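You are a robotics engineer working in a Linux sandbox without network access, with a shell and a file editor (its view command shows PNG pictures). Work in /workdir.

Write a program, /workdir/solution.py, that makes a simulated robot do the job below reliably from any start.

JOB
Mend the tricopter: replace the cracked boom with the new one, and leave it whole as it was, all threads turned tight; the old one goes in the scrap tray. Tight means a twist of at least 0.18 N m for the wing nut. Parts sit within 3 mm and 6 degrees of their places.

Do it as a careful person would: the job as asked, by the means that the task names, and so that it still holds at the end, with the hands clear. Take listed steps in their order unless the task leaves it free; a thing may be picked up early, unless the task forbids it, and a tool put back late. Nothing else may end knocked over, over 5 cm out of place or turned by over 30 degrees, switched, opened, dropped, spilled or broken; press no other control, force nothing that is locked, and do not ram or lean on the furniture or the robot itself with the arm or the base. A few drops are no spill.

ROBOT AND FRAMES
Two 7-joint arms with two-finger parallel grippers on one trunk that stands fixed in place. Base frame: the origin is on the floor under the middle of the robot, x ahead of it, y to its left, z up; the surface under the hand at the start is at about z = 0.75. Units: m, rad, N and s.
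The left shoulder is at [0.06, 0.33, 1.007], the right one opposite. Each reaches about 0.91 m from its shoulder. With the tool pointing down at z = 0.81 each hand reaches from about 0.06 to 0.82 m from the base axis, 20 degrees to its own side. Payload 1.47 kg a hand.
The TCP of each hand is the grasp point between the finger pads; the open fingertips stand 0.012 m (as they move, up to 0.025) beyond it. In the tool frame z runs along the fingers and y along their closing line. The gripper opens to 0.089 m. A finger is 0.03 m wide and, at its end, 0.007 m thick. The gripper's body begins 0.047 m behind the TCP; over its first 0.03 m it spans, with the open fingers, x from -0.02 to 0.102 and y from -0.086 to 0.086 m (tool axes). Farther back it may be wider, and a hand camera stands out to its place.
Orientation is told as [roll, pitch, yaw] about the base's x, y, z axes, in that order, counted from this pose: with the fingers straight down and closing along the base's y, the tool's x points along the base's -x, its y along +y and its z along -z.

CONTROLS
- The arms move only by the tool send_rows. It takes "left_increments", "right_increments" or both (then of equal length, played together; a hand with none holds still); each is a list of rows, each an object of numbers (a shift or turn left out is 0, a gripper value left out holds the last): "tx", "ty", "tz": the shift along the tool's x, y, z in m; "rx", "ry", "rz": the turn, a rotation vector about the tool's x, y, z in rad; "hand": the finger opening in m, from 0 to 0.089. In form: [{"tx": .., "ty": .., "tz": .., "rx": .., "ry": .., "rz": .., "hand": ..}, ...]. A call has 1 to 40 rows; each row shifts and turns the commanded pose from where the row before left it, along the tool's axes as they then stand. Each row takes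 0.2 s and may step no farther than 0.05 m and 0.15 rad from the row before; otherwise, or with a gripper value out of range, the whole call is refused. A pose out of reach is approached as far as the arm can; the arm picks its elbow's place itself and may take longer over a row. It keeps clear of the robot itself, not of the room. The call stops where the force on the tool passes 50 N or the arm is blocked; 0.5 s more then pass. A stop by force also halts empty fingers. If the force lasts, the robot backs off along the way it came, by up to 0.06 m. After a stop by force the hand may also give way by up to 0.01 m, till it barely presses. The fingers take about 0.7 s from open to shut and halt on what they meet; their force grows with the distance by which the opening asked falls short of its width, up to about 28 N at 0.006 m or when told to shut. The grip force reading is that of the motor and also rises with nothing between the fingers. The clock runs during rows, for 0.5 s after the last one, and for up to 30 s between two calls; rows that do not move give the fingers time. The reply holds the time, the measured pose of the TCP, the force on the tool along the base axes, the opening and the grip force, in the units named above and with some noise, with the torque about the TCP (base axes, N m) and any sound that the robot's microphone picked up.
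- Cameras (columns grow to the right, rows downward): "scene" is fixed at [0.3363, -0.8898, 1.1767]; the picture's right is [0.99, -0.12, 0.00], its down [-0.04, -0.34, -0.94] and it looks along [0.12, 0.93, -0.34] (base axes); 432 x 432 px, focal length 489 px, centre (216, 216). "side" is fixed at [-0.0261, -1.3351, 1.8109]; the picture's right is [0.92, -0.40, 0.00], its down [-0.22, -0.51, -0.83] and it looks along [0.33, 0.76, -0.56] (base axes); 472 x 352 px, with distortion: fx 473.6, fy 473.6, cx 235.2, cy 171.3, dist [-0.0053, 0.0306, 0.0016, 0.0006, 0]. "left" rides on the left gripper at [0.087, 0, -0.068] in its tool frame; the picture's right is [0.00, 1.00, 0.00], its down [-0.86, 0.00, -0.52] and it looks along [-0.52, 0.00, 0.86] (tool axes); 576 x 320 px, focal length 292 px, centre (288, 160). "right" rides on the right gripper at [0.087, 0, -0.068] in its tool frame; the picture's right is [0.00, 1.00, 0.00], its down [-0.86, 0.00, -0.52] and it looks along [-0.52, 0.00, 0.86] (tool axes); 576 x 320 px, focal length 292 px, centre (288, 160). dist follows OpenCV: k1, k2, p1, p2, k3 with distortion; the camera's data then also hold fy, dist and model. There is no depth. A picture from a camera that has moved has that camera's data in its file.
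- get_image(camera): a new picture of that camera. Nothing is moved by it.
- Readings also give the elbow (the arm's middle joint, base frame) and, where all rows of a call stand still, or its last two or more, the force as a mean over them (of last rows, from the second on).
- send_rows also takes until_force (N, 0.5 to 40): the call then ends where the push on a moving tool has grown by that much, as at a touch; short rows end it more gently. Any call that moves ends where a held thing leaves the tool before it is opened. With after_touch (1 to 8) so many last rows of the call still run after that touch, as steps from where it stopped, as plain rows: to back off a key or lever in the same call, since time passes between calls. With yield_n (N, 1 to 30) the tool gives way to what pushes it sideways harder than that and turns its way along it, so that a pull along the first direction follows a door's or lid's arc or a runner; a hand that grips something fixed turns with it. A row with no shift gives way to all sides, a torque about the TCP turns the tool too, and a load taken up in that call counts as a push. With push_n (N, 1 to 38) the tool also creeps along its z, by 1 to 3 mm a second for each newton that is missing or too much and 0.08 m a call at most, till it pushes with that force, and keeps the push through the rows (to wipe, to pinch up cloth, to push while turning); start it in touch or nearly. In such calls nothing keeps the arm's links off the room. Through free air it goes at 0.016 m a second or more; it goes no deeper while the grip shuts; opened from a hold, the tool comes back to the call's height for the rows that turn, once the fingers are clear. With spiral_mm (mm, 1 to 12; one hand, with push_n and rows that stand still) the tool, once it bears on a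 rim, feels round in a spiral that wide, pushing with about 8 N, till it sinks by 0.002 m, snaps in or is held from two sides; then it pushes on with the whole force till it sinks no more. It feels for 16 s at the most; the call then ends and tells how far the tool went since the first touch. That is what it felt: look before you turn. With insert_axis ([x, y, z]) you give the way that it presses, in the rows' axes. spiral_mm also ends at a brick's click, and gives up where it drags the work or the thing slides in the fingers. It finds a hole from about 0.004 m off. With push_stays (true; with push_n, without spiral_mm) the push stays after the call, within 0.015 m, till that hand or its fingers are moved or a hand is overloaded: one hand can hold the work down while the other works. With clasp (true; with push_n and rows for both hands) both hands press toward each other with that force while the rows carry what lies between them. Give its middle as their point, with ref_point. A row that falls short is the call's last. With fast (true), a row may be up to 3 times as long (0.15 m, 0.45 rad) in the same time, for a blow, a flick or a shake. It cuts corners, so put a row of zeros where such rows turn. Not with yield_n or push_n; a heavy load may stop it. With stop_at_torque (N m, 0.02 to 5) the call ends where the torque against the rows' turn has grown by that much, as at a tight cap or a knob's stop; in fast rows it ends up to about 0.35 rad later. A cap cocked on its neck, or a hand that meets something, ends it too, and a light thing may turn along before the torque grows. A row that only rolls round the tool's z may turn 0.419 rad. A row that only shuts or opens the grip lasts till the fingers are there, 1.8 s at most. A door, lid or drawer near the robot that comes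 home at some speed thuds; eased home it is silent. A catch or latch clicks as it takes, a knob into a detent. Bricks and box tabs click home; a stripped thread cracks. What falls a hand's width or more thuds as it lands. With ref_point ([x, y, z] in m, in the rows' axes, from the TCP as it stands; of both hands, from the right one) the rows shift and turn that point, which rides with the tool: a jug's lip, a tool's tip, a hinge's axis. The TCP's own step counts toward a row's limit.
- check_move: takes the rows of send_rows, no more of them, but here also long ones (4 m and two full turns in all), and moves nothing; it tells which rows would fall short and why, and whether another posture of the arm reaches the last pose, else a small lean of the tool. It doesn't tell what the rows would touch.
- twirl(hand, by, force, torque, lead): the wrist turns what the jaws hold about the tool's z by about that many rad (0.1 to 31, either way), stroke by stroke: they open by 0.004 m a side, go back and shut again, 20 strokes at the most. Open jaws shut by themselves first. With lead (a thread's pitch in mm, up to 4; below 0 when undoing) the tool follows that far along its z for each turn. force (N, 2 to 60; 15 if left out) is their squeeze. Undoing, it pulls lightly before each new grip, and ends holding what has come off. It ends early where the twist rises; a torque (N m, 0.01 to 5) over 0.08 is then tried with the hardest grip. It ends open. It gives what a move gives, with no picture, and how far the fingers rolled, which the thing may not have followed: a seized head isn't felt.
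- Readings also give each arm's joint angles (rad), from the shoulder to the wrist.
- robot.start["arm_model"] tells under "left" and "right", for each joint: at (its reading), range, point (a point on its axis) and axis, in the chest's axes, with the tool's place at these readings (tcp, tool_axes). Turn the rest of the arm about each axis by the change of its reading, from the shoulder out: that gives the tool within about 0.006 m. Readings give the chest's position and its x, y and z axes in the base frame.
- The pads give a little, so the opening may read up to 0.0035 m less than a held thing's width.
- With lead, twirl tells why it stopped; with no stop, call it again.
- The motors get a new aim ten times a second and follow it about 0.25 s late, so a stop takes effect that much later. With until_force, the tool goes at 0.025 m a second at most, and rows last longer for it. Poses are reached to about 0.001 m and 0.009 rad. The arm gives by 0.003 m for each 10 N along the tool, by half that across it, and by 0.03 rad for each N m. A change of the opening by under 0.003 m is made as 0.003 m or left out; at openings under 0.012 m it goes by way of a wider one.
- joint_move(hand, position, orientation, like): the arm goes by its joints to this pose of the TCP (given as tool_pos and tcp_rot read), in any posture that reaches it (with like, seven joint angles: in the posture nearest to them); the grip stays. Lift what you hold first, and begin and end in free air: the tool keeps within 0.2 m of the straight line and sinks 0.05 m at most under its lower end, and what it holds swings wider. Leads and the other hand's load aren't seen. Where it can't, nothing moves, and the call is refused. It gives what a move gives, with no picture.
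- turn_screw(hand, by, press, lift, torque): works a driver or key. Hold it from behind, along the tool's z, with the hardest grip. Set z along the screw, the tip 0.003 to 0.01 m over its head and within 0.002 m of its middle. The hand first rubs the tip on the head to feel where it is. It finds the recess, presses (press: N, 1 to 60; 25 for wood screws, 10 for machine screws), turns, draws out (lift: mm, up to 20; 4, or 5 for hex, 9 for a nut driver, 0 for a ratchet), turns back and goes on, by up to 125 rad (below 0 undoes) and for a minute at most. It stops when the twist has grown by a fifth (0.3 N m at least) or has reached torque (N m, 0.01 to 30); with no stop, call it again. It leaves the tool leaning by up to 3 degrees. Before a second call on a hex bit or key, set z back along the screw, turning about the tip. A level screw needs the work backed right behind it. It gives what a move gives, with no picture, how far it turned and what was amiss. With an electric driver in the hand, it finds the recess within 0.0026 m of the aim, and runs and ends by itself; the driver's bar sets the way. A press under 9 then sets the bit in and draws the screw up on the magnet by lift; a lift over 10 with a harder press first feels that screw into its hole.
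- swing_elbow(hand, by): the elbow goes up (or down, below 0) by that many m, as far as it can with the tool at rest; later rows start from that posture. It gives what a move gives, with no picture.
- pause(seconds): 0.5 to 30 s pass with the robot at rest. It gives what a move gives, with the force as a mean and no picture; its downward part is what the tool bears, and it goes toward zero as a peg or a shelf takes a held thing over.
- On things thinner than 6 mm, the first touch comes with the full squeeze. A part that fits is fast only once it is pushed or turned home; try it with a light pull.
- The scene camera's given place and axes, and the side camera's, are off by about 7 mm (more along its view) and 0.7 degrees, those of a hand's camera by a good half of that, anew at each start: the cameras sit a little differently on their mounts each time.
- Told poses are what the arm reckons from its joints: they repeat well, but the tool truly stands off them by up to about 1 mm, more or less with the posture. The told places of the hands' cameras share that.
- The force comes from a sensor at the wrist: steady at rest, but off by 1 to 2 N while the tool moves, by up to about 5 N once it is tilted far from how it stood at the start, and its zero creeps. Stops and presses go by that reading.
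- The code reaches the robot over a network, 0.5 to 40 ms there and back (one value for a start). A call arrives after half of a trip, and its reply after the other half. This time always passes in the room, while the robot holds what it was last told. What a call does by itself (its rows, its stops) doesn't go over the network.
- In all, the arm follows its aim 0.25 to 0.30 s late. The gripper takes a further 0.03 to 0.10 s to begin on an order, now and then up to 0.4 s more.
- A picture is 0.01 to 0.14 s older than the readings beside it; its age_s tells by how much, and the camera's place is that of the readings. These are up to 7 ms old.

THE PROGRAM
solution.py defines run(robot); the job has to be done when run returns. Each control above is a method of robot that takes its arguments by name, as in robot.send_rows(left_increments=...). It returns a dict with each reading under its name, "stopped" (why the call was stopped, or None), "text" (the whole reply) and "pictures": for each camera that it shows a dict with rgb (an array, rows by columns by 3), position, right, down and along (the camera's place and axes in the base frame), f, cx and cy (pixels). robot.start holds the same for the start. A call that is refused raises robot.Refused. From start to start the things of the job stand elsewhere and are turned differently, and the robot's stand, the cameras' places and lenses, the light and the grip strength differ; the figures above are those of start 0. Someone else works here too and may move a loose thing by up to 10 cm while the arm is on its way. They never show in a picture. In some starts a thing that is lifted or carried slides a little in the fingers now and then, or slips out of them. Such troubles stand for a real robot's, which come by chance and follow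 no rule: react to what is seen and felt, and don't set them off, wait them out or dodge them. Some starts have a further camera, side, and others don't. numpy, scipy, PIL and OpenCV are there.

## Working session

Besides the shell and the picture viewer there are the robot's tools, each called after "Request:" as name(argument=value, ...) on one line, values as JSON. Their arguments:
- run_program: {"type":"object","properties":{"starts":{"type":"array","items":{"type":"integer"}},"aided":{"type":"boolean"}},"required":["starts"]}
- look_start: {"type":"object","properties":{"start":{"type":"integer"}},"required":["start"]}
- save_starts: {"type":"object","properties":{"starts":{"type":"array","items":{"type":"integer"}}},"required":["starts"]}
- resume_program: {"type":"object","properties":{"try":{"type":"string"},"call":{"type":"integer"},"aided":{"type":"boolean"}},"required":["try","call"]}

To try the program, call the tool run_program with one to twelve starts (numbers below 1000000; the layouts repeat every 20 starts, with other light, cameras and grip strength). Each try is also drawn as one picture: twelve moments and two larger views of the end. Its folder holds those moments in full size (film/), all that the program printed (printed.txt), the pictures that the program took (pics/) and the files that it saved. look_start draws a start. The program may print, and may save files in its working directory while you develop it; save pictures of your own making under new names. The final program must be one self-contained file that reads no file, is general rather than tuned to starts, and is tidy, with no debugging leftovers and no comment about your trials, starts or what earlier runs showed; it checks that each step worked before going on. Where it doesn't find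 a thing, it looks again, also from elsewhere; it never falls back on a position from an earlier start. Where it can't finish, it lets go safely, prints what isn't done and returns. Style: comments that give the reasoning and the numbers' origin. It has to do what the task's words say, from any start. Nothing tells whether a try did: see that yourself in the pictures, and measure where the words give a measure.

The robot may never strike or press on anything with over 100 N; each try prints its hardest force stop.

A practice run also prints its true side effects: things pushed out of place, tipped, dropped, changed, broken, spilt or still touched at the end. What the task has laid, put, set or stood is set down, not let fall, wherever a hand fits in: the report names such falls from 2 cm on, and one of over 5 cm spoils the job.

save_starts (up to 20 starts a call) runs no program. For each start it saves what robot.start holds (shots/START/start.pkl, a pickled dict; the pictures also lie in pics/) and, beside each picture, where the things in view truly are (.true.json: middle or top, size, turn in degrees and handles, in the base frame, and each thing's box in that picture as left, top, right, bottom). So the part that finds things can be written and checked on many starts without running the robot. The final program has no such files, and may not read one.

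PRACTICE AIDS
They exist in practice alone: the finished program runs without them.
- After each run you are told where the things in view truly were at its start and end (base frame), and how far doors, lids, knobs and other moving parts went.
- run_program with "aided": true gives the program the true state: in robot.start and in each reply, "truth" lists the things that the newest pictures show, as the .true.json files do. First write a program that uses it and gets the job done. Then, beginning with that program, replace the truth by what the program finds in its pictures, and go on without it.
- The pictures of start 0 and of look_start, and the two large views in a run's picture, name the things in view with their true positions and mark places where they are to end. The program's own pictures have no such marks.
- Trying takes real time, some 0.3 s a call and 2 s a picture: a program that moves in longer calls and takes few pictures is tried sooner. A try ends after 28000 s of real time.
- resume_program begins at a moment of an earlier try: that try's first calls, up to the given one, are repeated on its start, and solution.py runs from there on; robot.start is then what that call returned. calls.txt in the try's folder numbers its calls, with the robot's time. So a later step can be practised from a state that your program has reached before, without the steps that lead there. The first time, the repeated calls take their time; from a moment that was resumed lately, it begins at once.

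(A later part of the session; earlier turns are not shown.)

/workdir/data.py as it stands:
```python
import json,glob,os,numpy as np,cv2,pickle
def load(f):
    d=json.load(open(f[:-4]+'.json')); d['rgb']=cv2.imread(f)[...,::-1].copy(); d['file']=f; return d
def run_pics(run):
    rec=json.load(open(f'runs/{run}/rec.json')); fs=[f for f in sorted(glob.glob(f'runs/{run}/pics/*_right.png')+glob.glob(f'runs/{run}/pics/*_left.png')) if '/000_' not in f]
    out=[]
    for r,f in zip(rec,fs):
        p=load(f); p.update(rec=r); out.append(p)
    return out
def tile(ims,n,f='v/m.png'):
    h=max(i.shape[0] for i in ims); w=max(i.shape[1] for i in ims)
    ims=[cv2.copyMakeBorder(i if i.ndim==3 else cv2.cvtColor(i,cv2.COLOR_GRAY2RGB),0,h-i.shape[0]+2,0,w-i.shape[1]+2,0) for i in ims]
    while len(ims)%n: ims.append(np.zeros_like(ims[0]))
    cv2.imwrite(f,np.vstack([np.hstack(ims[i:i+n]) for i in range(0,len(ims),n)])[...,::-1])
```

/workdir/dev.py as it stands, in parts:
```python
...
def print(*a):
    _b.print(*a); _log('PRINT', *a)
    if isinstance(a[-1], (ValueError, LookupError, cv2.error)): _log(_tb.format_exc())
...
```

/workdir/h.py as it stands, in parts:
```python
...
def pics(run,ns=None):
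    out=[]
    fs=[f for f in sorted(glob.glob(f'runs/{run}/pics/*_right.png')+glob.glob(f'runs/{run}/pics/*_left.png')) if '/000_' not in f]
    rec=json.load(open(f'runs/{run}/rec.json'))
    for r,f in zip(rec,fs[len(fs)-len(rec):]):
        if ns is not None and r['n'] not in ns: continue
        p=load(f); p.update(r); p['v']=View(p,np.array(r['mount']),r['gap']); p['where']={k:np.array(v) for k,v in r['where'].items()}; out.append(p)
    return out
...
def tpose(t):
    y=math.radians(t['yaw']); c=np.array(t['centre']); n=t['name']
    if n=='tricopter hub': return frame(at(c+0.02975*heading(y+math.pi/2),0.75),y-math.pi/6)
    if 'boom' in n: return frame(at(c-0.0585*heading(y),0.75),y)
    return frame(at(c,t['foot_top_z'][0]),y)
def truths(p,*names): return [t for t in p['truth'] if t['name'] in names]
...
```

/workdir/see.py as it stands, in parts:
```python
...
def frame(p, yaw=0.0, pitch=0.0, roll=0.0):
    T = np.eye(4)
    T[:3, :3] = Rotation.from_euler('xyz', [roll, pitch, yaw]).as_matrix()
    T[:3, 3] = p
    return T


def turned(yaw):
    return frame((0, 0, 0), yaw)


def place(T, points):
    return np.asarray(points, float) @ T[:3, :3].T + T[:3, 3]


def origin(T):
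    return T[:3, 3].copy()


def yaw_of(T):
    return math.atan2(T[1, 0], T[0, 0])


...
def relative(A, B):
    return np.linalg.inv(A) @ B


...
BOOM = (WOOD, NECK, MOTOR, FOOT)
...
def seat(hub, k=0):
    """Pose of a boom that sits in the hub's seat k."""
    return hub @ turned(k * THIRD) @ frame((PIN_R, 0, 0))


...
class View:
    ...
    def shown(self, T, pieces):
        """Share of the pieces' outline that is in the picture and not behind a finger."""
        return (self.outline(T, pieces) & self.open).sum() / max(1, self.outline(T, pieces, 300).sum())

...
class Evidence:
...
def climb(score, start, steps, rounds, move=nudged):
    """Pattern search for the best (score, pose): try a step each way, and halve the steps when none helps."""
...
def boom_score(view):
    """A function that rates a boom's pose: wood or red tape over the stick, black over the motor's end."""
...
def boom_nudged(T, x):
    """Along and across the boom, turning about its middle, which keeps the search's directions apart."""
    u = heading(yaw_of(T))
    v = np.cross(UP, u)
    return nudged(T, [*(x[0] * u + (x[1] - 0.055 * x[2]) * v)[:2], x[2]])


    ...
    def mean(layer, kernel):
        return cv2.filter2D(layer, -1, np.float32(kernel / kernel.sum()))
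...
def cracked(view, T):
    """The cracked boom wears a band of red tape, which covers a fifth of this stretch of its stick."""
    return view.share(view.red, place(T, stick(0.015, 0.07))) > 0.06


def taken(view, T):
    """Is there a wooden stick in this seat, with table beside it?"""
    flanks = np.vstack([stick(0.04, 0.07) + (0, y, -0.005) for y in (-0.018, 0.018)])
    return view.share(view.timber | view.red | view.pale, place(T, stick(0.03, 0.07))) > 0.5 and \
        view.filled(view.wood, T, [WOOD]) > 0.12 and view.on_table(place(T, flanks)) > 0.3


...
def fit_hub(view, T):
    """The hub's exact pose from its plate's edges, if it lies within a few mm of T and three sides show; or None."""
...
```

Request:
run_program(starts=[200,201,202,203,204,205,206,207,208,209])

```text
start 200: the program ran to its end; ended at 505 s after 345 calls; force stops 0; side effects: none; picture: runs/054_start200/film.png
truly, at the start (base frame, m): tricopter hub middle [0.412, -0.032, 0.769], turned -110.0 degrees; boom middle [0.51, -0.319, 0.774], turned 38.0 degrees; boom middle [0.515, -0.068, 0.774], turned -20.0 degrees; boom middle [0.425, 0.036, 0.774], turned 100.0 degrees; clamp disc middle [0.44, -0.042, 0.774], turned -110.0 degrees; wing nut middle [0.44, -0.042, 0.791], turned -110.0 degrees; cracked boom middle [0.379, -0.093, 0.774], turned -140.0 degrees; tri scrap top [0.623, 0.141, 0.754], turned 94.0 degrees; scrap tray middle [0.623, 0.141, 0.765], turned 94.0 degrees
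truly, at the end (base frame, m): tricopter hub middle [0.41, -0.035, 0.769], turned -110.0 degrees; boom middle [0.378, -0.097, 0.774], turned -139.0 degrees; boom middle [0.512, -0.071, 0.774], turned -19.0 degrees; boom middle [0.424, 0.034, 0.774], turned 99.0 degrees; clamp disc middle [0.438, -0.045, 0.774], turned -109.0 degrees; wing nut middle [0.437, -0.045, 0.791], turned -83.0 degrees; cracked boom middle [0.623, 0.142, 0.778], turned 95.0 degrees; tri scrap top [0.623, 0.141, 0.754], turned 94.0 degrees; receiver card middle [0.552, -0.585, 0.775], turned 180.0 degrees; receiver card middle [0.552, -0.623, 0.775], turned 180.0 degrees; receiver card middle [0.552, -0.661, 0.775], turned 180.0 degrees; card holder middle [0.552, -0.665, 0.757], turned -90.0 degrees; timer cover middle [0.649, -0.645, 0.769], turned -87.0 degrees
The tricopter is mended.

start 201: the program ran to its end; ended at 507 s after 340 calls; force stops 0; side effects: none; picture: runs/054_start201/film.png
truly, at the start (base frame, m): tricopter hub middle [0.65, -0.199, 0.769], turned -99.0 degrees; boom middle [0.684, -0.387, 0.774], turned -161.0 degrees; boom middle [0.757, -0.216, 0.774], turned -9.0 degrees; boom middle [0.651, -0.129, 0.774], turned 111.0 degrees; clamp disc middle [0.679, -0.203, 0.774], turned -99.0 degrees; wing nut middle [0.679, -0.203, 0.791], turned -99.0 degrees; cracked boom middle [0.629, -0.265, 0.774], turned -129.0 degrees; tri scrap top [0.68, 0.148, 0.754], turned -101.0 degrees; scrap tray middle [0.68, 0.148, 0.765], turned -101.0 degrees
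truly, at the end (base frame, m): tricopter hub middle [0.653, -0.204, 0.769], turned -100.0 degrees; boom middle [0.631, -0.269, 0.774], turned -130.0 degrees; boom middle [0.76, -0.22, 0.774], turned -8.0 degrees; boom middle [0.654, -0.134, 0.774], turned 111.0 degrees; clamp disc middle [0.681, -0.208, 0.774], turned -100.0 degrees; wing nut middle [0.682, -0.209, 0.791], turned -104.0 degrees; cracked boom middle [0.678, 0.15, 0.778], turned 79.0 degrees; tri scrap top [0.68, 0.148, 0.754], turned -101.0 degrees
The tricopter is mended.

start 202: the program ran to its end; ended at 501 s after 342 calls; force stops 0; side effects: none; picture: runs/054_start202/film.png
truly, at the start (base frame, m): tricopter hub middle [0.476, -0.065, 0.769], turned -107.0 degrees; boom middle [0.585, -0.264, 0.774], turned 135.0 degrees; boom middle [0.58, -0.097, 0.774], turned -17.0 degrees; boom middle [0.486, 0.004, 0.774], turned 103.0 degrees; clamp disc middle [0.504, -0.073, 0.774], turned -107.0 degrees; wing nut middle [0.504, -0.073, 0.791], turned -107.0 degrees; cracked boom middle [0.446, -0.127, 0.774], turned -137.0 degrees; tri scrap top [0.609, 0.188, 0.754], turned -100.0 degrees; leaflet middle [0.832, -0.134, 0.883], turned -100.0 degrees; scrap tray middle [0.609, 0.188, 0.765], turned -100.0 degrees
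truly, at the end (base frame, m): tricopter hub middle [0.473, -0.058, 0.769], turned -106.0 degrees; boom middle [0.444, -0.121, 0.774], turned -136.0 degrees; boom middle [0.577, -0.089, 0.774], turned -17.0 degrees; boom middle [0.482, 0.011, 0.774], turned 104.0 degrees; clamp disc middle [0.501, -0.066, 0.774], turned -105.0 degrees; wing nut middle [0.501, -0.066, 0.791], turned -93.0 degrees; cracked boom middle [0.609, 0.19, 0.778], turned 79.0 degrees; tri scrap top [0.609, 0.188, 0.754], turned -100.0 degrees
The tricopter is mended.

start 203: the program ran to its end; ended at 540 s after 367 calls; force stops 0; side effects: none; picture: runs/054_start203/film.png
truly, at the start (base frame, m): tricopter hub middle [0.51, -0.155, 0.769], turned -102.0 degrees; boom middle [0.641, -0.018, 0.774], turned 154.0 degrees; boom middle [0.616, -0.177, 0.774], turned -12.0 degrees; boom middle [0.514, -0.086, 0.774], turned 108.0 degrees; clamp disc middle [0.539, -0.161, 0.774], turned -102.0 degrees; wing nut middle [0.539, -0.161, 0.791], turned -102.0 degrees; cracked boom middle [0.486, -0.22, 0.774], turned -132.0 degrees; tri scrap top [0.732, 0.245, 0.754], turned -112.0 degrees; scrap tray middle [0.732, 0.245, 0.765], turned -112.0 degrees
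truly, at the end (base frame, m): tricopter hub middle [0.509, -0.153, 0.769], turned -102.0 degrees; boom middle [0.485, -0.218, 0.774], turned -131.0 degrees; boom middle [0.616, -0.177, 0.774], turned -13.0 degrees; boom middle [0.514, -0.084, 0.774], turned 108.0 degrees; clamp disc middle [0.538, -0.159, 0.774], turned -104.0 degrees; wing nut middle [0.538, -0.159, 0.791], turned -104.0 degrees; cracked boom middle [0.732, 0.25, 0.778], turned -112.0 degrees; tri scrap top [0.733, 0.245, 0.754], turned -112.0 degrees; receiver card middle [0.602, -0.635, 0.775], turned 180.0 degrees; receiver card middle [0.602, -0.673, 0.775], turned 180.0 degrees; receiver card middle [0.602, -0.711, 0.775], turned 180.0 degrees
Trying again: the part slipped out of the fingers
Trying again: the part slipped out of the fingers
The tricopter is mended.

start 204: the program ran to its end; ended at 477 s after 314 calls; force stops 0; side effects: none; picture: runs/054_start204/film.png
truly, at the start (base frame, m): tricopter hub middle [0.543, -0.132, 0.769], turned -144.0 degrees; boom middle [0.673, -0.412, 0.774], turned 113.0 degrees; boom middle [0.608, -0.22, 0.774], turned -54.0 degrees; boom middle [0.593, -0.083, 0.774], turned 66.0 degrees; clamp disc middle [0.561, -0.156, 0.774], turned -144.0 degrees; wing nut middle [0.561, -0.156, 0.791], turned -144.0 degrees; cracked boom middle [0.482, -0.164, 0.774], turned -174.0 degrees; tri scrap top [0.525, 0.119, 0.754], turned -92.0 degrees; scrap tray middle [0.525, 0.119, 0.765], turned -92.0 degrees; leaflet middle [0.843, -0.032, 0.883], turned -99.0 degrees
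truly, at the end (base frame, m): tricopter hub middle [0.541, -0.131, 0.769], turned -144.0 degrees; boom middle [0.479, -0.164, 0.774], turned -173.0 degrees; boom middle [0.606, -0.219, 0.774], turned -53.0 degrees; boom middle [0.592, -0.083, 0.774], turned 65.0 degrees; clamp disc middle [0.558, -0.155, 0.774], turned -145.0 degrees; wing nut middle [0.558, -0.155, 0.791], turned -95.0 degrees; cracked boom middle [0.527, 0.118, 0.778], turned -93.0 degrees; tri scrap top [0.525, 0.119, 0.754], turned -92.0 degrees; receiver card middle [0.552, -0.735, 0.775], turned 180.0 degrees
The tricopter is mended.

start 205: the program ran to its end; ended at 537 s after 378 calls; force stops 0; side effects: none; picture: runs/054_start205/film.png
truly, at the start (base frame, m): tricopter hub middle [0.428, -0.039, 0.769], turned -90.0 degrees; boom middle [0.591, -0.405, 0.774], turned -139.0 degrees; boom middle [0.537, -0.039, 0.774], turned 0.0 degrees; boom middle [0.417, 0.03, 0.774], turned 120.0 degrees; clamp disc middle [0.457, -0.039, 0.774], turned -90.0 degrees; wing nut middle [0.457, -0.039, 0.791], turned -90.0 degrees; cracked boom middle [0.417, -0.108, 0.774], turned -120.0 degrees; tri scrap top [0.617, 0.16, 0.754], turned 137.0 degrees; scrap tray middle [0.617, 0.16, 0.765], turned 137.0 degrees
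truly, at the end (base frame, m): tricopter hub middle [0.428, -0.039, 0.769], turned -90.0 degrees; boom middle [0.419, -0.109, 0.774], turned -118.0 degrees; boom middle [0.537, -0.038, 0.774], turned 1.0 degrees; boom middle [0.417, 0.029, 0.774], turned 120.0 degrees; clamp disc middle [0.457, -0.039, 0.774], turned -91.0 degrees; wing nut middle [0.457, -0.039, 0.791], turned 92.0 degrees; cracked boom middle [0.618, 0.159, 0.778], turned 137.0 degrees; tri scrap top [0.617, 0.16, 0.754], turned 137.0 degrees; receiver card middle [0.602, -0.635, 0.775], turned 180.0 degrees; receiver card middle [0.602, -0.673, 0.775], turned 180.0 degrees; receiver card middle [0.602, -0.711, 0.775], turned 180.0 degrees
Trying again: the part slipped out of the fingers
The tricopter is mended.

start 206: the program ran to its end; ended at 482 s after 317 calls; force stops 0; side effects: none; picture: runs/054_start206/film.png
truly, at the start (base frame, m): tricopter hub middle [0.563, -0.224, 0.769], turned -142.0 degrees; boom middle [0.695, -0.467, 0.774], turned 128.0 degrees; boom middle [0.629, -0.31, 0.774], turned -52.0 degrees; boom middle [0.611, -0.174, 0.774], turned 68.0 degrees; clamp disc middle [0.58, -0.247, 0.774], turned -142.0 degrees; wing nut middle [0.58, -0.247, 0.791], turned -142.0 degrees; cracked boom middle [0.502, -0.258, 0.774], turned -172.0 degrees; tri scrap top [0.485, 0.076, 0.754], turned -126.0 degrees; scrap tray middle [0.485, 0.076, 0.765], turned -126.0 degrees; receiver card middle [0.602, -0.735, 0.775], turned 180.0 degrees; receiver card middle [0.602, -0.773, 0.775], turned 180.0 degrees; receiver card middle [0.602, -0.811, 0.775], turned 180.0 degrees; card holder middle [0.602, -0.815, 0.757], turned -90.0 degrees
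truly, at the end (base frame, m): tricopter hub middle [0.567, -0.219, 0.769], turned -143.0 degrees; boom middle [0.506, -0.253, 0.774], turned -171.0 degrees; boom middle [0.632, -0.307, 0.774], turned -55.0 degrees; boom middle [0.615, -0.169, 0.774], turned 68.0 degrees; clamp disc middle [0.585, -0.242, 0.774], turned -142.0 degrees; wing nut middle [0.585, -0.242, 0.791], turned -113.0 degrees; cracked boom middle [0.485, 0.076, 0.778], turned -127.0 degrees; tri scrap top [0.485, 0.076, 0.754], turned -126.0 degrees
The tricopter is mended.

start 207: the program ran to its end; ended at 516 s after 339 calls; force stops 0; side effects: none; picture: runs/054_start207/film.png
truly, at the start (base frame, m): tricopter hub middle [0.644, 0.015, 0.769], turned -60.0 degrees; boom middle [0.638, -0.308, 0.774], turned -140.0 degrees; boom middle [0.738, 0.07, 0.774], turned 30.0 degrees; boom middle [0.6, 0.069, 0.774], turned 150.0 degrees; clamp disc middle [0.669, 0.03, 0.774], turned -60.0 degrees; wing nut middle [0.669, 0.03, 0.791], turned -60.0 degrees; cracked boom middle [0.67, -0.049, 0.774], turned -90.0 degrees; tri scrap top [0.738, 0.281, 0.754], turned -80.0 degrees; scrap tray middle [0.738, 0.281, 0.765], turned -80.0 degrees
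truly, at the end (base frame, m): tricopter hub middle [0.644, 0.015, 0.769], turned -60.0 degrees; boom middle [0.67, -0.05, 0.774], turned -88.0 degrees; boom middle [0.738, 0.07, 0.774], turned 31.0 degrees; boom middle [0.6, 0.069, 0.774], turned 150.0 degrees; clamp disc middle [0.668, 0.03, 0.774], turned -58.0 degrees; wing nut middle [0.669, 0.03, 0.791], turned 83.0 degrees; cracked boom middle [0.738, 0.283, 0.778], turned 101.0 degrees; tri scrap top [0.738, 0.281, 0.754], turned -80.0 degrees; receiver card middle [0.652, -0.635, 0.775], turned 180.0 degrees
The tricopter is mended.

start 208: the program ran to its end; ended at 516 s after 333 calls; force stops 0; side effects: none; picture: runs/054_start208/film.png
truly, at the start (base frame, m): tricopter hub middle [0.553, -0.086, 0.769], turned -63.0 degrees; boom middle [0.555, -0.423, 0.774], turned 5.0 degrees; boom middle [0.65, -0.036, 0.774], turned 27.0 degrees; boom middle [0.512, -0.03, 0.774], turned 147.0 degrees; clamp disc middle [0.579, -0.073, 0.774], turned -63.0 degrees; wing nut middle [0.579, -0.073, 0.791], turned -63.0 degrees; cracked boom middle [0.576, -0.152, 0.774], turned -93.0 degrees; tri scrap top [0.646, 0.136, 0.754], turned -90.0 degrees; scrap tray middle [0.646, 0.136, 0.765], turned -90.0 degrees
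truly, at the end (base frame, m): tricopter hub middle [0.555, -0.08, 0.769], turned -63.0 degrees; boom middle [0.579, -0.146, 0.774], turned -91.0 degrees; boom middle [0.652, -0.031, 0.774], turned 26.0 degrees; boom middle [0.513, -0.025, 0.774], turned 149.0 degrees; clamp disc middle [0.581, -0.066, 0.774], turned -62.0 degrees; wing nut middle [0.581, -0.066, 0.791], turned 77.0 degrees; cracked boom middle [0.646, 0.142, 0.778], turned 91.0 degrees; tri scrap top [0.646, 0.136, 0.754], turned -90.0 degrees
The tricopter is mended.

start 209: the program ran to its end; ended at 512 s after 348 calls; force stops 0; side effects: none; picture: runs/054_start209/film.png
truly, at the start (base frame, m): tricopter hub middle [0.449, -0.025, 0.769], turned -33.0 degrees; boom middle [0.699, -0.203, 0.774], turned -5.0 degrees; boom middle [0.509, 0.066, 0.774], turned 57.0 degrees; boom middle [0.386, 0.004, 0.774], turned 177.0 degrees; clamp disc middle [0.465, 0.0, 0.774], turned -33.0 degrees; wing nut middle [0.465, 0.0, 0.791], turned -33.0 degrees; cracked boom middle [0.501, -0.071, 0.774], turned -63.0 degrees; tri scrap top [0.67, 0.256, 0.754], turned -60.0 degrees; scrap tray middle [0.67, 0.256, 0.765], turned -60.0 degrees
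truly, at the end (base frame, m): tricopter hub middle [0.449, -0.026, 0.769], turned -34.0 degrees; boom middle [0.502, -0.073, 0.774], turned -62.0 degrees; boom middle [0.51, 0.065, 0.774], turned 57.0 degrees; boom middle [0.387, 0.005, 0.774], turned 175.0 degrees; clamp disc middle [0.466, -0.002, 0.774], turned -34.0 degrees; wing nut middle [0.466, -0.001, 0.791], turned 100.0 degrees; cracked boom middle [0.668, 0.256, 0.778], turned 120.0 degrees; tri scrap top [0.67, 0.256, 0.754], turned -60.0 degrees; receiver card middle [0.602, -0.635, 0.775], turned 180.0 degrees; receiver card middle [0.602, -0.673, 0.775], turned 180.0 degrees; receiver card middle [0.602, -0.711, 0.775], turned 180.0 degrees
The tricopter is mended.
```

```bash
cd /workdir && cat > chk.py <<'EOF'
"""rows: start, hub x y yaw, three booms x y yaw, disc x y yaw, nut x y z  (mm, degrees), old boom x y z, tray x y yaw"""
import sys,math,numpy as np
def wrap(a,p=360): return (a+p/2)%p-p/2
for line in sys.stdin:
    v=list(map(float,line.split()))
    if not v: continue
    n,hub,booms,disc,nut,old,tray=v[0],v[1:4],np.reshape(v[4:13],(3,3)),v[13:16],v[16:19],v[19:22],v[22:25]
    y=math.radians(hub[2]); c=np.array(hub[:2])+29.75*np.array([-math.sin(y),math.cos(y)]); out=[]
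    for b in booms:
        k=round(wrap(b[2]-hub[2]+30)/120); a=hub[2]-30+120*k
        out.append('%.1fmm %+.0f°'%(np.linalg.norm(b[:2]-c-79.3*np.array([math.cos(math.radians(a)),math.sin(math.radians(a))])),wrap(b[2]-a)))
    t=math.radians(tray[2]); d=np.array(old[:2])-tray[:2]
    print(int(n),'booms',*out,'| disc %.1fmm %+.0f°'%(np.linalg.norm(disc[:2]-c),wrap(disc[2]-hub[2],60)),'| nut %.1fmm z%d'%(np.linalg.norm(nut[:2]-c),nut[2]),'| old in tray %.0f %.0f z%d'%(d@[math.cos(t),math.sin(t)],d@[-math.sin(t),math.cos(t)],old[2]))
EOF
python3 chk.py <<'EOF'
200 410 -35 -110 378 -97 -139 512 -71 -19 424 34 99 438 -45 -109 437 -45 791 623 142 778 623 141 94
201 653 -204 -100 631 -269 -130 760 -220 -8 654 -134 111 681 -208 -100 682 -209 791 678 150 778 680 148 -101
202 473 -58 -106 444 -121 -136 577 -89 -17 482 11 104 501 -66 -105 501 -66 791 609 190 778 609 188 -100
203 509 -153 -102 485 -218 -131 616 -177 -13 514 -84 108 538 -159 -104 538 -159 791 732 250 778 733 245 -112
204 541 -131 -144 479 -164 -173 606 -219 -53 592 -83 65 558 -155 -145 558 -155 791 527 118 778 525 119 -92
205 428 -39 -90 419 -109 -118 537 -38 1 417 29 120 457 -39 -91 457 -39 791 618 159 778 617 160 137
206 567 -219 -143 506 -253 -171 632 -307 -55 615 -169 68 585 -242 -142 585 -242 791 485 76 778 485 76 -126
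207 644 15 -60 670 -50 -88 738 70 31 600 69 150 668 30 -58 669 30 791 738 283 778 738 281 -80
208 555 -80 -63 579 -146 -91 652 -31 26 513 -25 149 581 -66 -62 581 -66 791 646 142 778 646 136 -90
209 449 -26 -34 502 -73 -62 510 65 57 387 5 175 466 -2 -34 466 -1 791 668 256 778 670 256 -60
EOF
cp solution.py solution_054.py
```

```text
200 booms 1.2mm +1° 1.4mm +1° 1.1mm -1° | disc 0.2mm +1° | nut 1.0mm z791 | old in tray 1 -0 z778
201 booms 1.0mm +0° 3.0mm +2° 1.3mm +1° | disc 1.7mm +0° | nut 0.3mm z791 | old in tray -2 -2 z778
202 booms 0.6mm +0° 1.3mm -1° 0.5mm +0° | disc 0.6mm +1° | nut 0.6mm z791 | old in tray -2 -0 z778
203 booms 0.1mm +1° 1.4mm -1° 0.5mm +0° | disc 0.2mm -2° | nut 0.2mm z791 | old in tray -4 -3 z778
204 booms 0.9mm +1° 0.9mm +1° 1.3mm -1° | disc 0.5mm -1° | nut 0.5mm z791 | old in tray 1 2 z778
205 booms 1.6mm +2° 1.0mm +1° 1.3mm +0° | disc 0.8mm -1° | nut 0.8mm z791 | old in tray -1 0 z778
206 booms 0.6mm +2° 1.1mm -2° 1.2mm +1° | disc 0.8mm +1° | nut 0.8mm z791 | old in tray 0 0 z778
207 booms 0.6mm +2° 0.6mm +1° 1.2mm +0° | disc 1.8mm +2° | nut 0.8mm z791 | old in tray -2 0 z778
208 booms 1.7mm +2° 0.5mm -1° 2.6mm +2° | disc 0.7mm +1° | nut 0.7mm z791 | old in tray -6 0 z778
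209 booms 1.6mm +2° 0.6mm +1° 0.9mm -1° | disc 0.8mm +0° | nut 0.5mm z791 | old in tray -1 -2 z778
```

View /workdir/runs/054_start203/film.png

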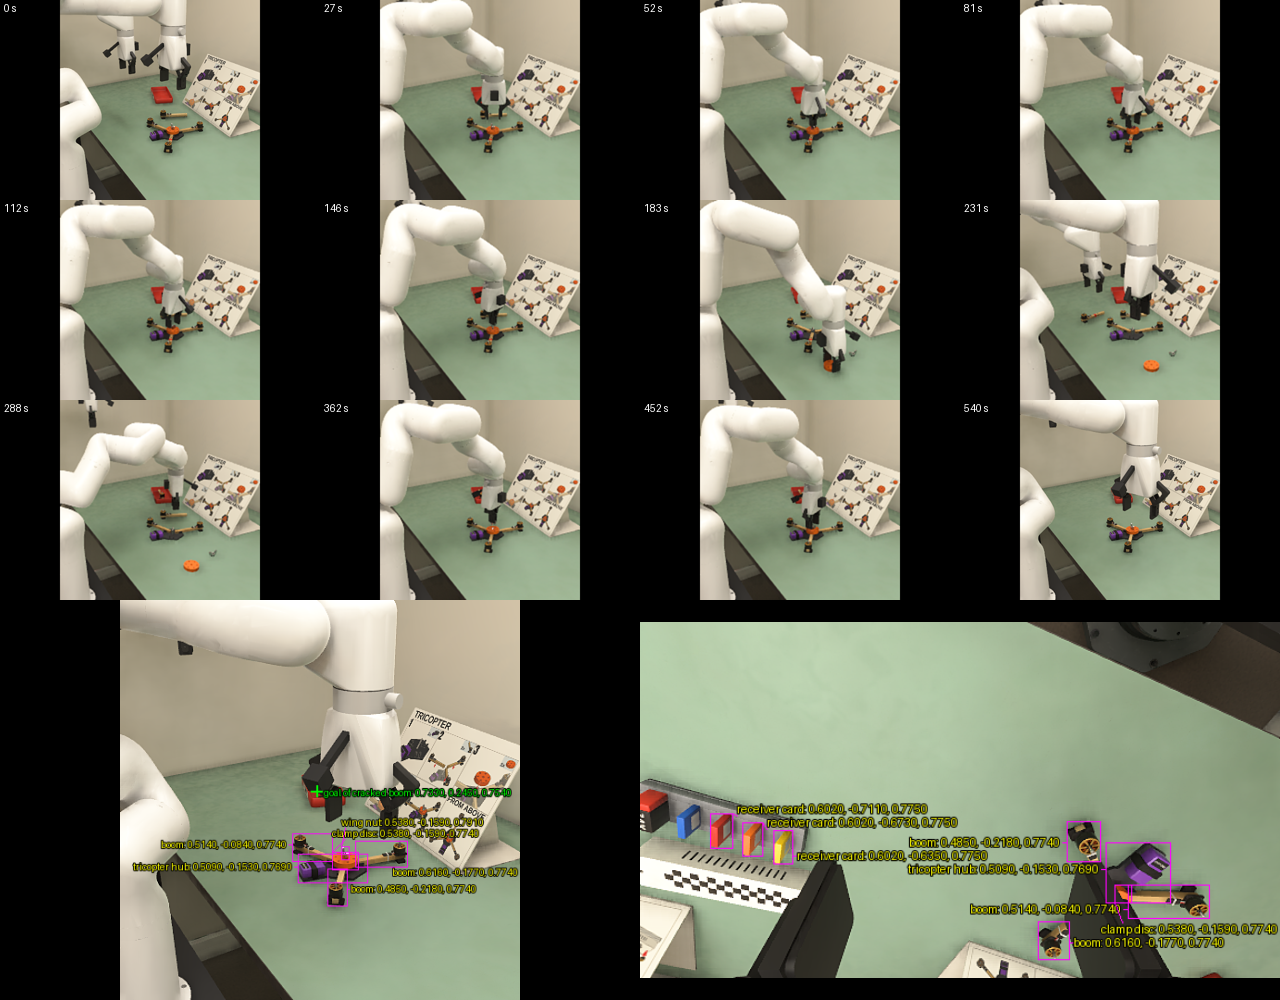

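```bash
cd /workdir && sed -n '/^def boom_score/,/^def find_hub/p' see.py; sed -n '/^class Evidence/,/^def best_of/p' see.py; sed -n '/^def seat/,/^def lying_boom/p' see.py
```

```text
def boom_score(view):
    """A function that rates a boom's pose: wood or red tape over the stick, black over the motor's end."""
    other = view.table | view.purple | view.orange & ~view.wood
    wood = Evidence(view, 1.0 * (view.timber | view.red) + 0.6 * view.pale - other - 0.4 * view.dark)
    black = Evidence(view, 0.4 * view.open + 0.5 * view.dark - 1.4 * (view.table | view.purple))

    def score(T):
        middle = black(place(T, NECK)) if upright(T) else wood(place(T, TAIL))
        return wood(place(T, WOOD)) + 0.6 * middle + 0.8 * black(place(T, MOTOR)) + 0.4 * black(place(T, FOOT))
    return score


def boom_nudged(T, x):
    """Along and across the boom, turning about its middle, which keeps the search's directions apart."""
    u = heading(yaw_of(T))
    v = np.cross(UP, u)
    return nudged(T, [*(x[0] * u + (x[1] - 0.055 * x[2]) * v)[:2], x[2]])


def boom_quality(view, T):
    """From 0 to 1: is this a whole boom, with table on both sides, and the right colours in the right places?"""
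    level = frame(origin(T), yaw_of(T))
    flanks = [view.on_table(place(level, stick(0.0, 0.08) + (0, y, -0.012))) for y in (-0.03, 0.03)]
    if min(flanks) < 0.2 or view.shown(T, BOOM) < 0.8 or view.filled(view.timber, T, [WOOD]) < 0.15 or \
            view.filled(view.red, T, BOOM) > 0.15:
        return 0.0
    colours = view.filled(view.timber | view.pale | view.red, T, [WOOD]) + view.filled(view.dark, T, BOOM[1:])
    return view.snugness(T, BOOM) * min(1.0, 0.4 + 0.5 * colours)


def find_booms(view, z, wanted):
    """Booms that stand or lie on the table where wanted(point) holds, as (quality, pose), the best first.

    Each long patch of wood, or of anything but table, is tried both ways round, standing and on either side.
    """
    score, found = boom_score(view), []
    for blob in blobs(morph(view.timber | view.red, cv2.MORPH_CLOSE, 5), 60) + \
            blobs(morph(view.open & ~view.table, cv2.MORPH_OPEN, 3), 200):
        points = view.onto(blob, z + 0.015)
        middle = points.mean(0)
        spread, axes = np.linalg.eigh(np.cov(points[:, :2].T))
        length, width = np.sqrt(12 * np.maximum(spread[::-1], 0))       # a bar's variance is its length^2 / 12
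        if not (0.028 < length < 0.21 and width < 0.07 and length > 1.8 * width and wanted(middle)) or \
                view.share(view.table, at(middle, z) + ring(0.05, 0, 24)) < 0.2:
            continue
        fits = []
        for yaw in math.atan2(axes[1, 1], axes[0, 1]) + np.array([0, math.pi]):
            for rest in (np.eye(4), lying_boom(1), lying_boom(-1)):
                seeds = [frame(at(middle - s * heading(yaw), z), yaw) @ rest for s in np.arange(0.0, 0.1, 0.008)]
                fits.append(climb(score, max(seeds, key=score), (0.004, 0.004, 0.06), 4, boom_nudged))
        found.append((boom_quality(view, best_of(fits)), best_of(fits)))
    return sorted(found, key=lambda fit: -fit[0])


def find_rivet(view, T):
    """Pixel of the rivet within 8 mm of where pose T has it, or None.

    It mirrors its surroundings and may be light or dark, so it is sought as a spot 4 mm wide that differs in any
    way from an even, wooden ring round it.
    """
    step = 0.00025
    points, uv = view.patch(place(T, RIVET), 0.012, step)
    colour = np.stack([view.sample(view.norm[..., c], uv) for c in range(3)], -1)
    r = np.hypot(*np.meshgrid(*[np.arange(-16, 17) * step] * 2))

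    def mean(layer, kernel):
        return cv2.filter2D(layer, -1, np.float32(kernel / kernel.sum()))
    rim, core = abs(r - 0.0035) < 0.0004, r < 0.0018
    around = mean(colour, rim)
    uneven = np.sqrt(np.abs(mean(colour ** 2, rim) - around ** 2).sum(2))
    differs = np.sqrt(np.abs(mean(colour ** 2, core) - 2 * around * mean(colour, core) + around ** 2).sum(2))
    wooden = mean(view.sample(view.timber | (view.pale & (view.norm[..., 0] > 0.85)), uv), rim) > 0.8
    score = ((differs - 2 * uneven) * wooden / (around[..., 0] + 0.1))[16:-16, 16:-16]
    if score.max() < 0.08:
        return None
    i, j = np.array(np.unravel_index(score.argmax(), score.shape)) + 16
    window = np.s_[i - 16:i + 17, j - 16:j + 17]
    contrast = np.linalg.norm(colour[window] - around[i, j], axis=2) / differs[i, j]
    weight = np.clip(contrast - 0.25, 0, 0.4) * (r < 0.0032)
    return view.pixels((weight[..., None] * points[window]).sum((0, 1)) / weight.sum())


def fit_boom(view, T):
    """An upright boom near T, or None: its line by its outline, its place along that line by the rivet."""
    _, T = climb(boom_score(view), T, (0.002, 0.002, 0.03), 4, boom_nudged)
    uv = find_rivet(view, T)
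    if uv is None:
        return None
    rivet, motor = view.onto(uv, T[2, 3] + RIVET[2]), place(T, (0.09, 0, 0))
    return frame(at(rivet, T[2, 3]), math.atan2(motor[1] - rivet[1], motor[0] - rivet[0]))


def cracked(view, T):
    """The cracked boom wears a band of red tape, which covers a fifth of this stretch of its stick."""
    return view.share(view.red, place(T, stick(0.015, 0.07))) > 0.06


def taken(view, T):
    """Is there a wooden stick in this seat, with table beside it?"""
    flanks = np.vstack([stick(0.04, 0.07) + (0, y, -0.005) for y in (-0.018, 0.018)])
    return view.share(view.timber | view.red | view.pale, place(T, stick(0.03, 0.07))) > 0.5 and \
        view.filled(view.wood, T, [WOOD]) > 0.12 and view.on_table(place(T, flanks)) > 0.3


# ================================================================ finding the hub

def plate_edges(view, T, reach):
    """Where the plate meets the table, within reach pixels of its outline at pose T.

    Gives points on the plate's rim, the outline's normals there, and the pixels at which the edge was found.
    """
    uv, hull = view.hull(place(T, PLATE))
    points, normals = [np.zeros((0, 3))], [np.zeros((0, 2))]
    for a, b in zip(hull, np.roll(hull, -1)):
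        side = uv[b] - uv[a]
        n = int(min(60, np.linalg.norm(side) / 3))
        if n > 2:
            t = (np.arange(1, n - 1)[:, None] + 0.5) / n
            points.append(PLATE[a] + t * (PLATE[b] - PLATE[a]))
            normals.append(np.tile(np.array([side[1], -side[0]]) / np.linalg.norm(side), (len(t), 1)))
    points, normals = np.vstack(points), np.vstack(normals)
    if not len(points):
        return points, normals, normals
    # Along each normal, in half pixels: the edge is the middle of the steepest rise in brightness over 3 px.
    uv = view.pixels(place(T, points))
    s = np.arange(-reach - 3, reach + 3.1, 0.5)
    profile = view.sample(view.norm[..., 1], uv[:, None] + s[:, None] * normals[:, None])
    rise = profile[:, 6:] - profile[:, :-6]
    peak = rise[:, 3:-3].argmax(1) + 3
    top = rise[np.arange(len(rise)), peak]
    weight = np.clip(rise - 0.6 * top[:, None], 1e-9, None) * (abs(np.arange(rise.shape[1]) - peak[:, None]) <= 4)
    found = uv + (weight @ s[3:-3] / weight.sum(1))[:, None] * normals
    good = (top > 0.1) & (np.abs(found - view.centre) < view.centre - 5).all(1) & \
        (view.sample(view.table, found + 4 * normals) > 0.5) & \
        (view.sample(view.dark | view.pale, found - 3 * normals) > 0.5)
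    return points[good], normals[good], found[good]


def fit_hub(view, T):
    """The hub's exact pose from its plate's edges, if it lies within a few mm of T and three sides show; or None."""
    def misses(x):
        return ((view.pixels(place(nudged(T, x), points)) - uv) * normals).sum(1)
    x = np.zeros(3)
    for reach in (6, 3):
        points, normals, uv = plate_edges(view, nudged(T, x), reach)
        x = solve(lambda x: np.r_[misses(x), x / (0.01, 0.01, 0.2)], x)
    on_edge = points[abs(misses(x)) < 1]
    sides = np.round(np.arctan2(on_edge[:, 1], on_edge[:, 0]) / (math.pi / 3)).astype(int) % 6
    if len(on_edge) < 15 or (np.bincount(sides) >= 3).sum() < 3:
        return None
    # The plate looks the same every sixth of a turn; the battery tells if it has been turned that far.
    sixths = [nudged(T, x) @ turned(k * math.pi / 3) for k in range(6)]
    purple = [view.share(view.purple, place(S, BATTERY_TOP)) for S in sixths]
    return sixths[np.argmax(purple) if max(purple) > purple[0] + 0.15 else 0]


def find_hub(view, z, prior=None):
class Evidence:
    """A picture of weights for (+) and against (-) a piece; called with the piece's corners, it sums them over it.

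    With running sums along the rows, only the rim has to be visited (Green's theorem). That is fast, and smooth
    to a fraction of a pixel.
    """

    def __init__(self, view, weight):
        self.view = view
        self.sums = np.cumsum(np.pad(np.asarray(weight, np.float32), 1), 1)

    def __call__(self, corners):
        uv, hull = self.view.hull(corners)
        step = np.roll(uv[hull], -1, 0) - uv[hull]
        n = int(min(60, max(3, np.abs(step[:, 1]).max() / 2)))
        rim = uv[hull, None] + (np.arange(n)[:, None] + 0.5) / n * step[:, None] + (0.5, 1.0)
        return float(self.view.sample(self.sums, rim, cv2.BORDER_REPLICATE).mean(1) @ step[:, 1])


def climb(score, start, steps, rounds, move=nudged):
    """Pattern search for the best (score, pose): try a step each way, and halve the steps when none helps."""
    x, steps = np.zeros(len(steps)), np.diag(steps)
    best = score(start)
    for _ in range(rounds):
        for _ in range(25):
            before = best
            for step in (*steps, *-steps):
                value = score(move(start, x + step))
                if value > best + 1e-6:
                    best, x = value, x + step
            if best == before:
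                break
        steps = steps / 2
    return best, move(start, x)


def best_of(fits):
def seat(hub, k=0):
    """Pose of a boom that sits in the hub's seat k."""
    return hub @ turned(k * THIRD) @ frame((PIN_R, 0, 0))


def stick(first, last):
    """Points along the top of a boom's stick."""
    return np.linspace((first, 0, 0.017), (last, 0, 0.017), 30)


def lying_boom(side):
```

```bash
cd /workdir && cat > a33.py <<'EOF'
from h import *
from multiprocessing import Pool
def one(d):
    run=d[5:]; rec=json.load(open(d+'/rec.json')); ns=[r['n'] for r in rec if r['tag'].startswith('inspect')]
    if not ns: return None
    P=pics(run,ns); M=[[],[],[]]; tr=[[],[],[]]
    for p in P:
        v=p['v']; hub=fit_hub(v,p['where']['hub'])
        G=truths(p,'tricopter hub')
        if hub is None or not G: continue
        G=tpose(G[0]); sc=boom_score(v)
        for k in range(3):
            S=seat(hub,k)
            if v.shown(S,BOOM[1:])<0.9: continue
            _,T=climb(sc,S,(0.001,0.02),4,lambda T,x: boom_nudged(T,[0,*x]))
            r=relative(S,T); M[k].append((place(r,(0.0585,0,0))[1]*1000,math.degrees(yaw_of(r)),place(r,(0.111,0,0))[1]*1000))
            for t in truths(p,'boom'):
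                q=relative(seat(G,k),tpose(t))
                if np.linalg.norm(origin(q))<0.01: tr[k].append((place(q,(0.0585,0,0))[1]*1000,math.degrees(yaw_of(q))))
    return run,M,tr
if __name__=='__main__':
    R=[r for r in Pool(4).map(one,sorted(sum([glob.glob(f'runs/{n}_*') for n in ('047','048','050','053')],[]))) if r]
    pickle.dump(R,open('v/booms.pkl','wb'))
    A=[]
    for run,M,tr in R:
        for k in range(3):
            if M[k] and tr[k]: A.append((*np.median(M[k],0),*np.std(M[k],0),len(M[k]),*tr[k][0],k))
    A=np.array(A); A=A[np.argsort(A[:,2])]
    np.set_printoptions(precision=2)
    print(len(A)); print(A[:8]); print(A[-22:])
    print('spread',A[:,3:6].mean(0),'resid',np.std(A[:,0]-A[:,7]),np.mean(A[:,0]-A[:,7]),np.std(A[:,1]-A[:,8]),np.mean(A[:,1]-A[:,8]))
    print(np.polyfit(A[:,2],A[:,7],1),np.polyfit(A[:,2],A[:,8],1))
EOF
time python3 a33.py
```

```text
133
[[-1.8  -2.86 -4.42  0.69  0.65  0.09  3.   -1.66 -2.    1.  ]
 [-2.28 -1.15 -3.49  0.74  1.04  0.34  3.   -1.06 -1.    1.  ]
 [-1.83 -1.29 -3.01  0.19  1.    0.73  2.   -1.47 -2.    2.  ]
 [-1.94 -1.15 -2.99  0.08  0.41  0.45  3.   -2.8  -2.    1.  ]
 [-1.12 -2.01 -2.96  0.07  0.23  0.28  3.   -0.65 -1.    1.  ]
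 [-1.05 -1.86 -2.82  0.24  0.43  0.35  7.   -1.76 -1.    1.  ]
 [-0.75 -2.01 -2.58  0.28  0.82  0.53  3.   -1.02 -1.    0.  ]
 [-1.77 -0.72 -2.45  0.6   0.86  0.25  3.   -0.56 -2.    2.  ]]
[[ 1.51  2.29  2.75  0.62  0.98  0.55  3.    1.57  2.    0.  ]
 [ 1.01  1.86  2.9   0.44  1.14  0.96  8.    0.25  1.    1.  ]
 [ 1.71  1.43  3.02  0.64  0.67  0.04  3.    0.79  2.    0.  ]
 [ 1.22  2.15  3.04  0.57  1.22  0.92 12.    1.93  2.    0.  ]
 [ 1.43  2.44  3.13  0.89  1.3   0.53  3.    1.68  2.    2.  ]
 [ 1.96  2.01  3.21  0.31  0.95  0.92  3.    2.15  2.    2.  ]
 [ 1.38  2.15  3.35  0.55  1.29  0.63  2.    0.51  1.    1.  ]
 [ 1.26  2.29  3.36  0.46  1.12  0.61  3.    2.68  2.    1.  ]
 [ 1.15  2.44  3.38  0.46  0.75  0.23  3.    1.63  1.    2.  ]
 [ 1.82  1.43  3.4   0.39  0.69  0.33  3.    1.12  2.    0.  ]
 [ 1.85  1.72  3.43  0.13  1.23  1.26  3.    1.37  2.    0.  ]
 [ 1.96  2.72  3.53  0.58  1.09  0.83  3.    1.47  2.    2.  ]
 [ 1.96  2.01  3.71  0.4   0.82  0.48  4.    2.48  2.    2.  ]
 [ 1.6   2.72  3.83  0.41  0.6   0.5   3.    1.35  2.    1.  ]
 [ 2.12  2.01  3.96  0.65  1.64  0.99  3.    1.12  3.    0.  ]
 [ 1.32  3.01  4.06  0.75  1.22  0.38  3.    2.05  1.    2.  ]
 [ 1.52  2.44  4.06  0.57  0.53  0.18  3.    2.63  2.    2.  ]
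 [ 1.21  2.44  4.1   0.45  0.55  0.41  3.    0.32  2.    0.  ]
 [ 1.78  3.01  4.22  0.44  0.47  0.64  4.    1.38  2.    0.  ]
 [ 1.71  3.44  4.38  0.42  0.89  0.54  3.    1.57  2.    0.  ]
 [ 2.24  2.58  4.46  0.28  1.03  0.89  8.    1.64  2.    0.  ]
 [ 1.72  3.87  4.97  0.6   2.21  1.93  3.    1.47  2.    2.  ]]
spread [0.47 0.94 0.65] resid 0.740946600606357 -0.012898025136147049 0.9031634366034964 -0.1032404654263733
[0.41 0.08] [0.53 0.13]
real	0m5.745s
user	0m10.529s
sys	0m0.552s
```

```bash
cd /workdir && cat > a34.py <<'EOF'
from h import *
from multiprocessing import Pool
def skew(view,T):
    pivot=frame((0.01,0,0))
    _,F=climb(boom_score(view),T,(0.02,),4,lambda T,x: T@pivot@turned(x[0])@np.linalg.inv(pivot))
    return yaw_of(relative(T,F))
def one(d):
    run=d[5:]; rec=json.load(open(d+'/rec.json')); ns=[r['n'] for r in rec if r['tag'].startswith('inspect>around')][:]
    if not ns: return None
    P=pics(run,ns)[-4:]; M=[[],[],[]]; tr=[[],[],[]]; nh=0; old=[0,0,0]
    for p in P:
        v=p['v']; hub=fit_hub(v,p['where']['hub']); nh+=hub is not None
        hub=p['where']['hub'] if hub is None or os.environ.get('FIX') else hub
        G=truths(p,'tricopter hub')
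        for k in range(3):
            S=seat(hub,k)
            if taken(v,S) and not cracked(v,S): M[k].append(math.degrees(skew(v,S)))
            for t in truths(p,'boom') if G else []:
                q=relative(seat(tpose(G[0]),k),tpose(t))
                if np.linalg.norm(origin(q))<0.01: tr[k].append((place(q,(0.0585,0,0))[1]*1000,math.degrees(yaw_of(q))))
    return run,M,tr,nh
if __name__=='__main__':
    R=[r for r in Pool(4).map(one,sorted(sum([glob.glob(f'runs/{n}_*') for n in sys.argv[1:]],[]))) if r]
    A=np.array([(np.median(M[k]),np.std(M[k]),len(M[k]),*tr[k][0],k,nh) for run,M,tr,nh in R for k in range(3) if M[k] and tr[k]])
    np.set_printoptions(precision=2)
    print(len(A),'spread',A[:,1].mean(),A[:,1].max(),'n',np.bincount(A[:,2].astype(int)),'hubs',np.bincount(A[:,6].astype(int)),'resid',np.std(A[:,0]-A[:,4]),np.abs(A[:,0]-A[:,4]).max(),np.polyfit(A[:,0],A[:,3],1))
    print('abs skew percentiles',np.percentile(abs(A[:,0]),[50,75,90,95,100]),'truth yaw',np.bincount(abs(A[:,4]).round().astype(int)))
EOF
python3 a34.py 047 048 050 053; FIX=1 python3 a34.py 047 048 050 053
```

```text
135 spread 0.542868157708706 1.503587843900213 n [  0   0   1   0 134] hubs [  0   0   0   0 135] resid 0.5621518411230915 1.7188733853924498 [0.77 0.04]
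abs skew percentiles [1.   1.5  1.93 2.1  2.58] truth yaw [37 57 40  1]
135 spread 0.5419344669161733 1.329795266882362 n [  0   0   1   0 134] hubs [  0   0   0   0 135] resid 0.6674145673871246 1.8594366926962325 [0.77 0.04]
abs skew percentiles [0.86 1.29 1.86 2.03 2.72] truth yaw [37 57 40  1]
```

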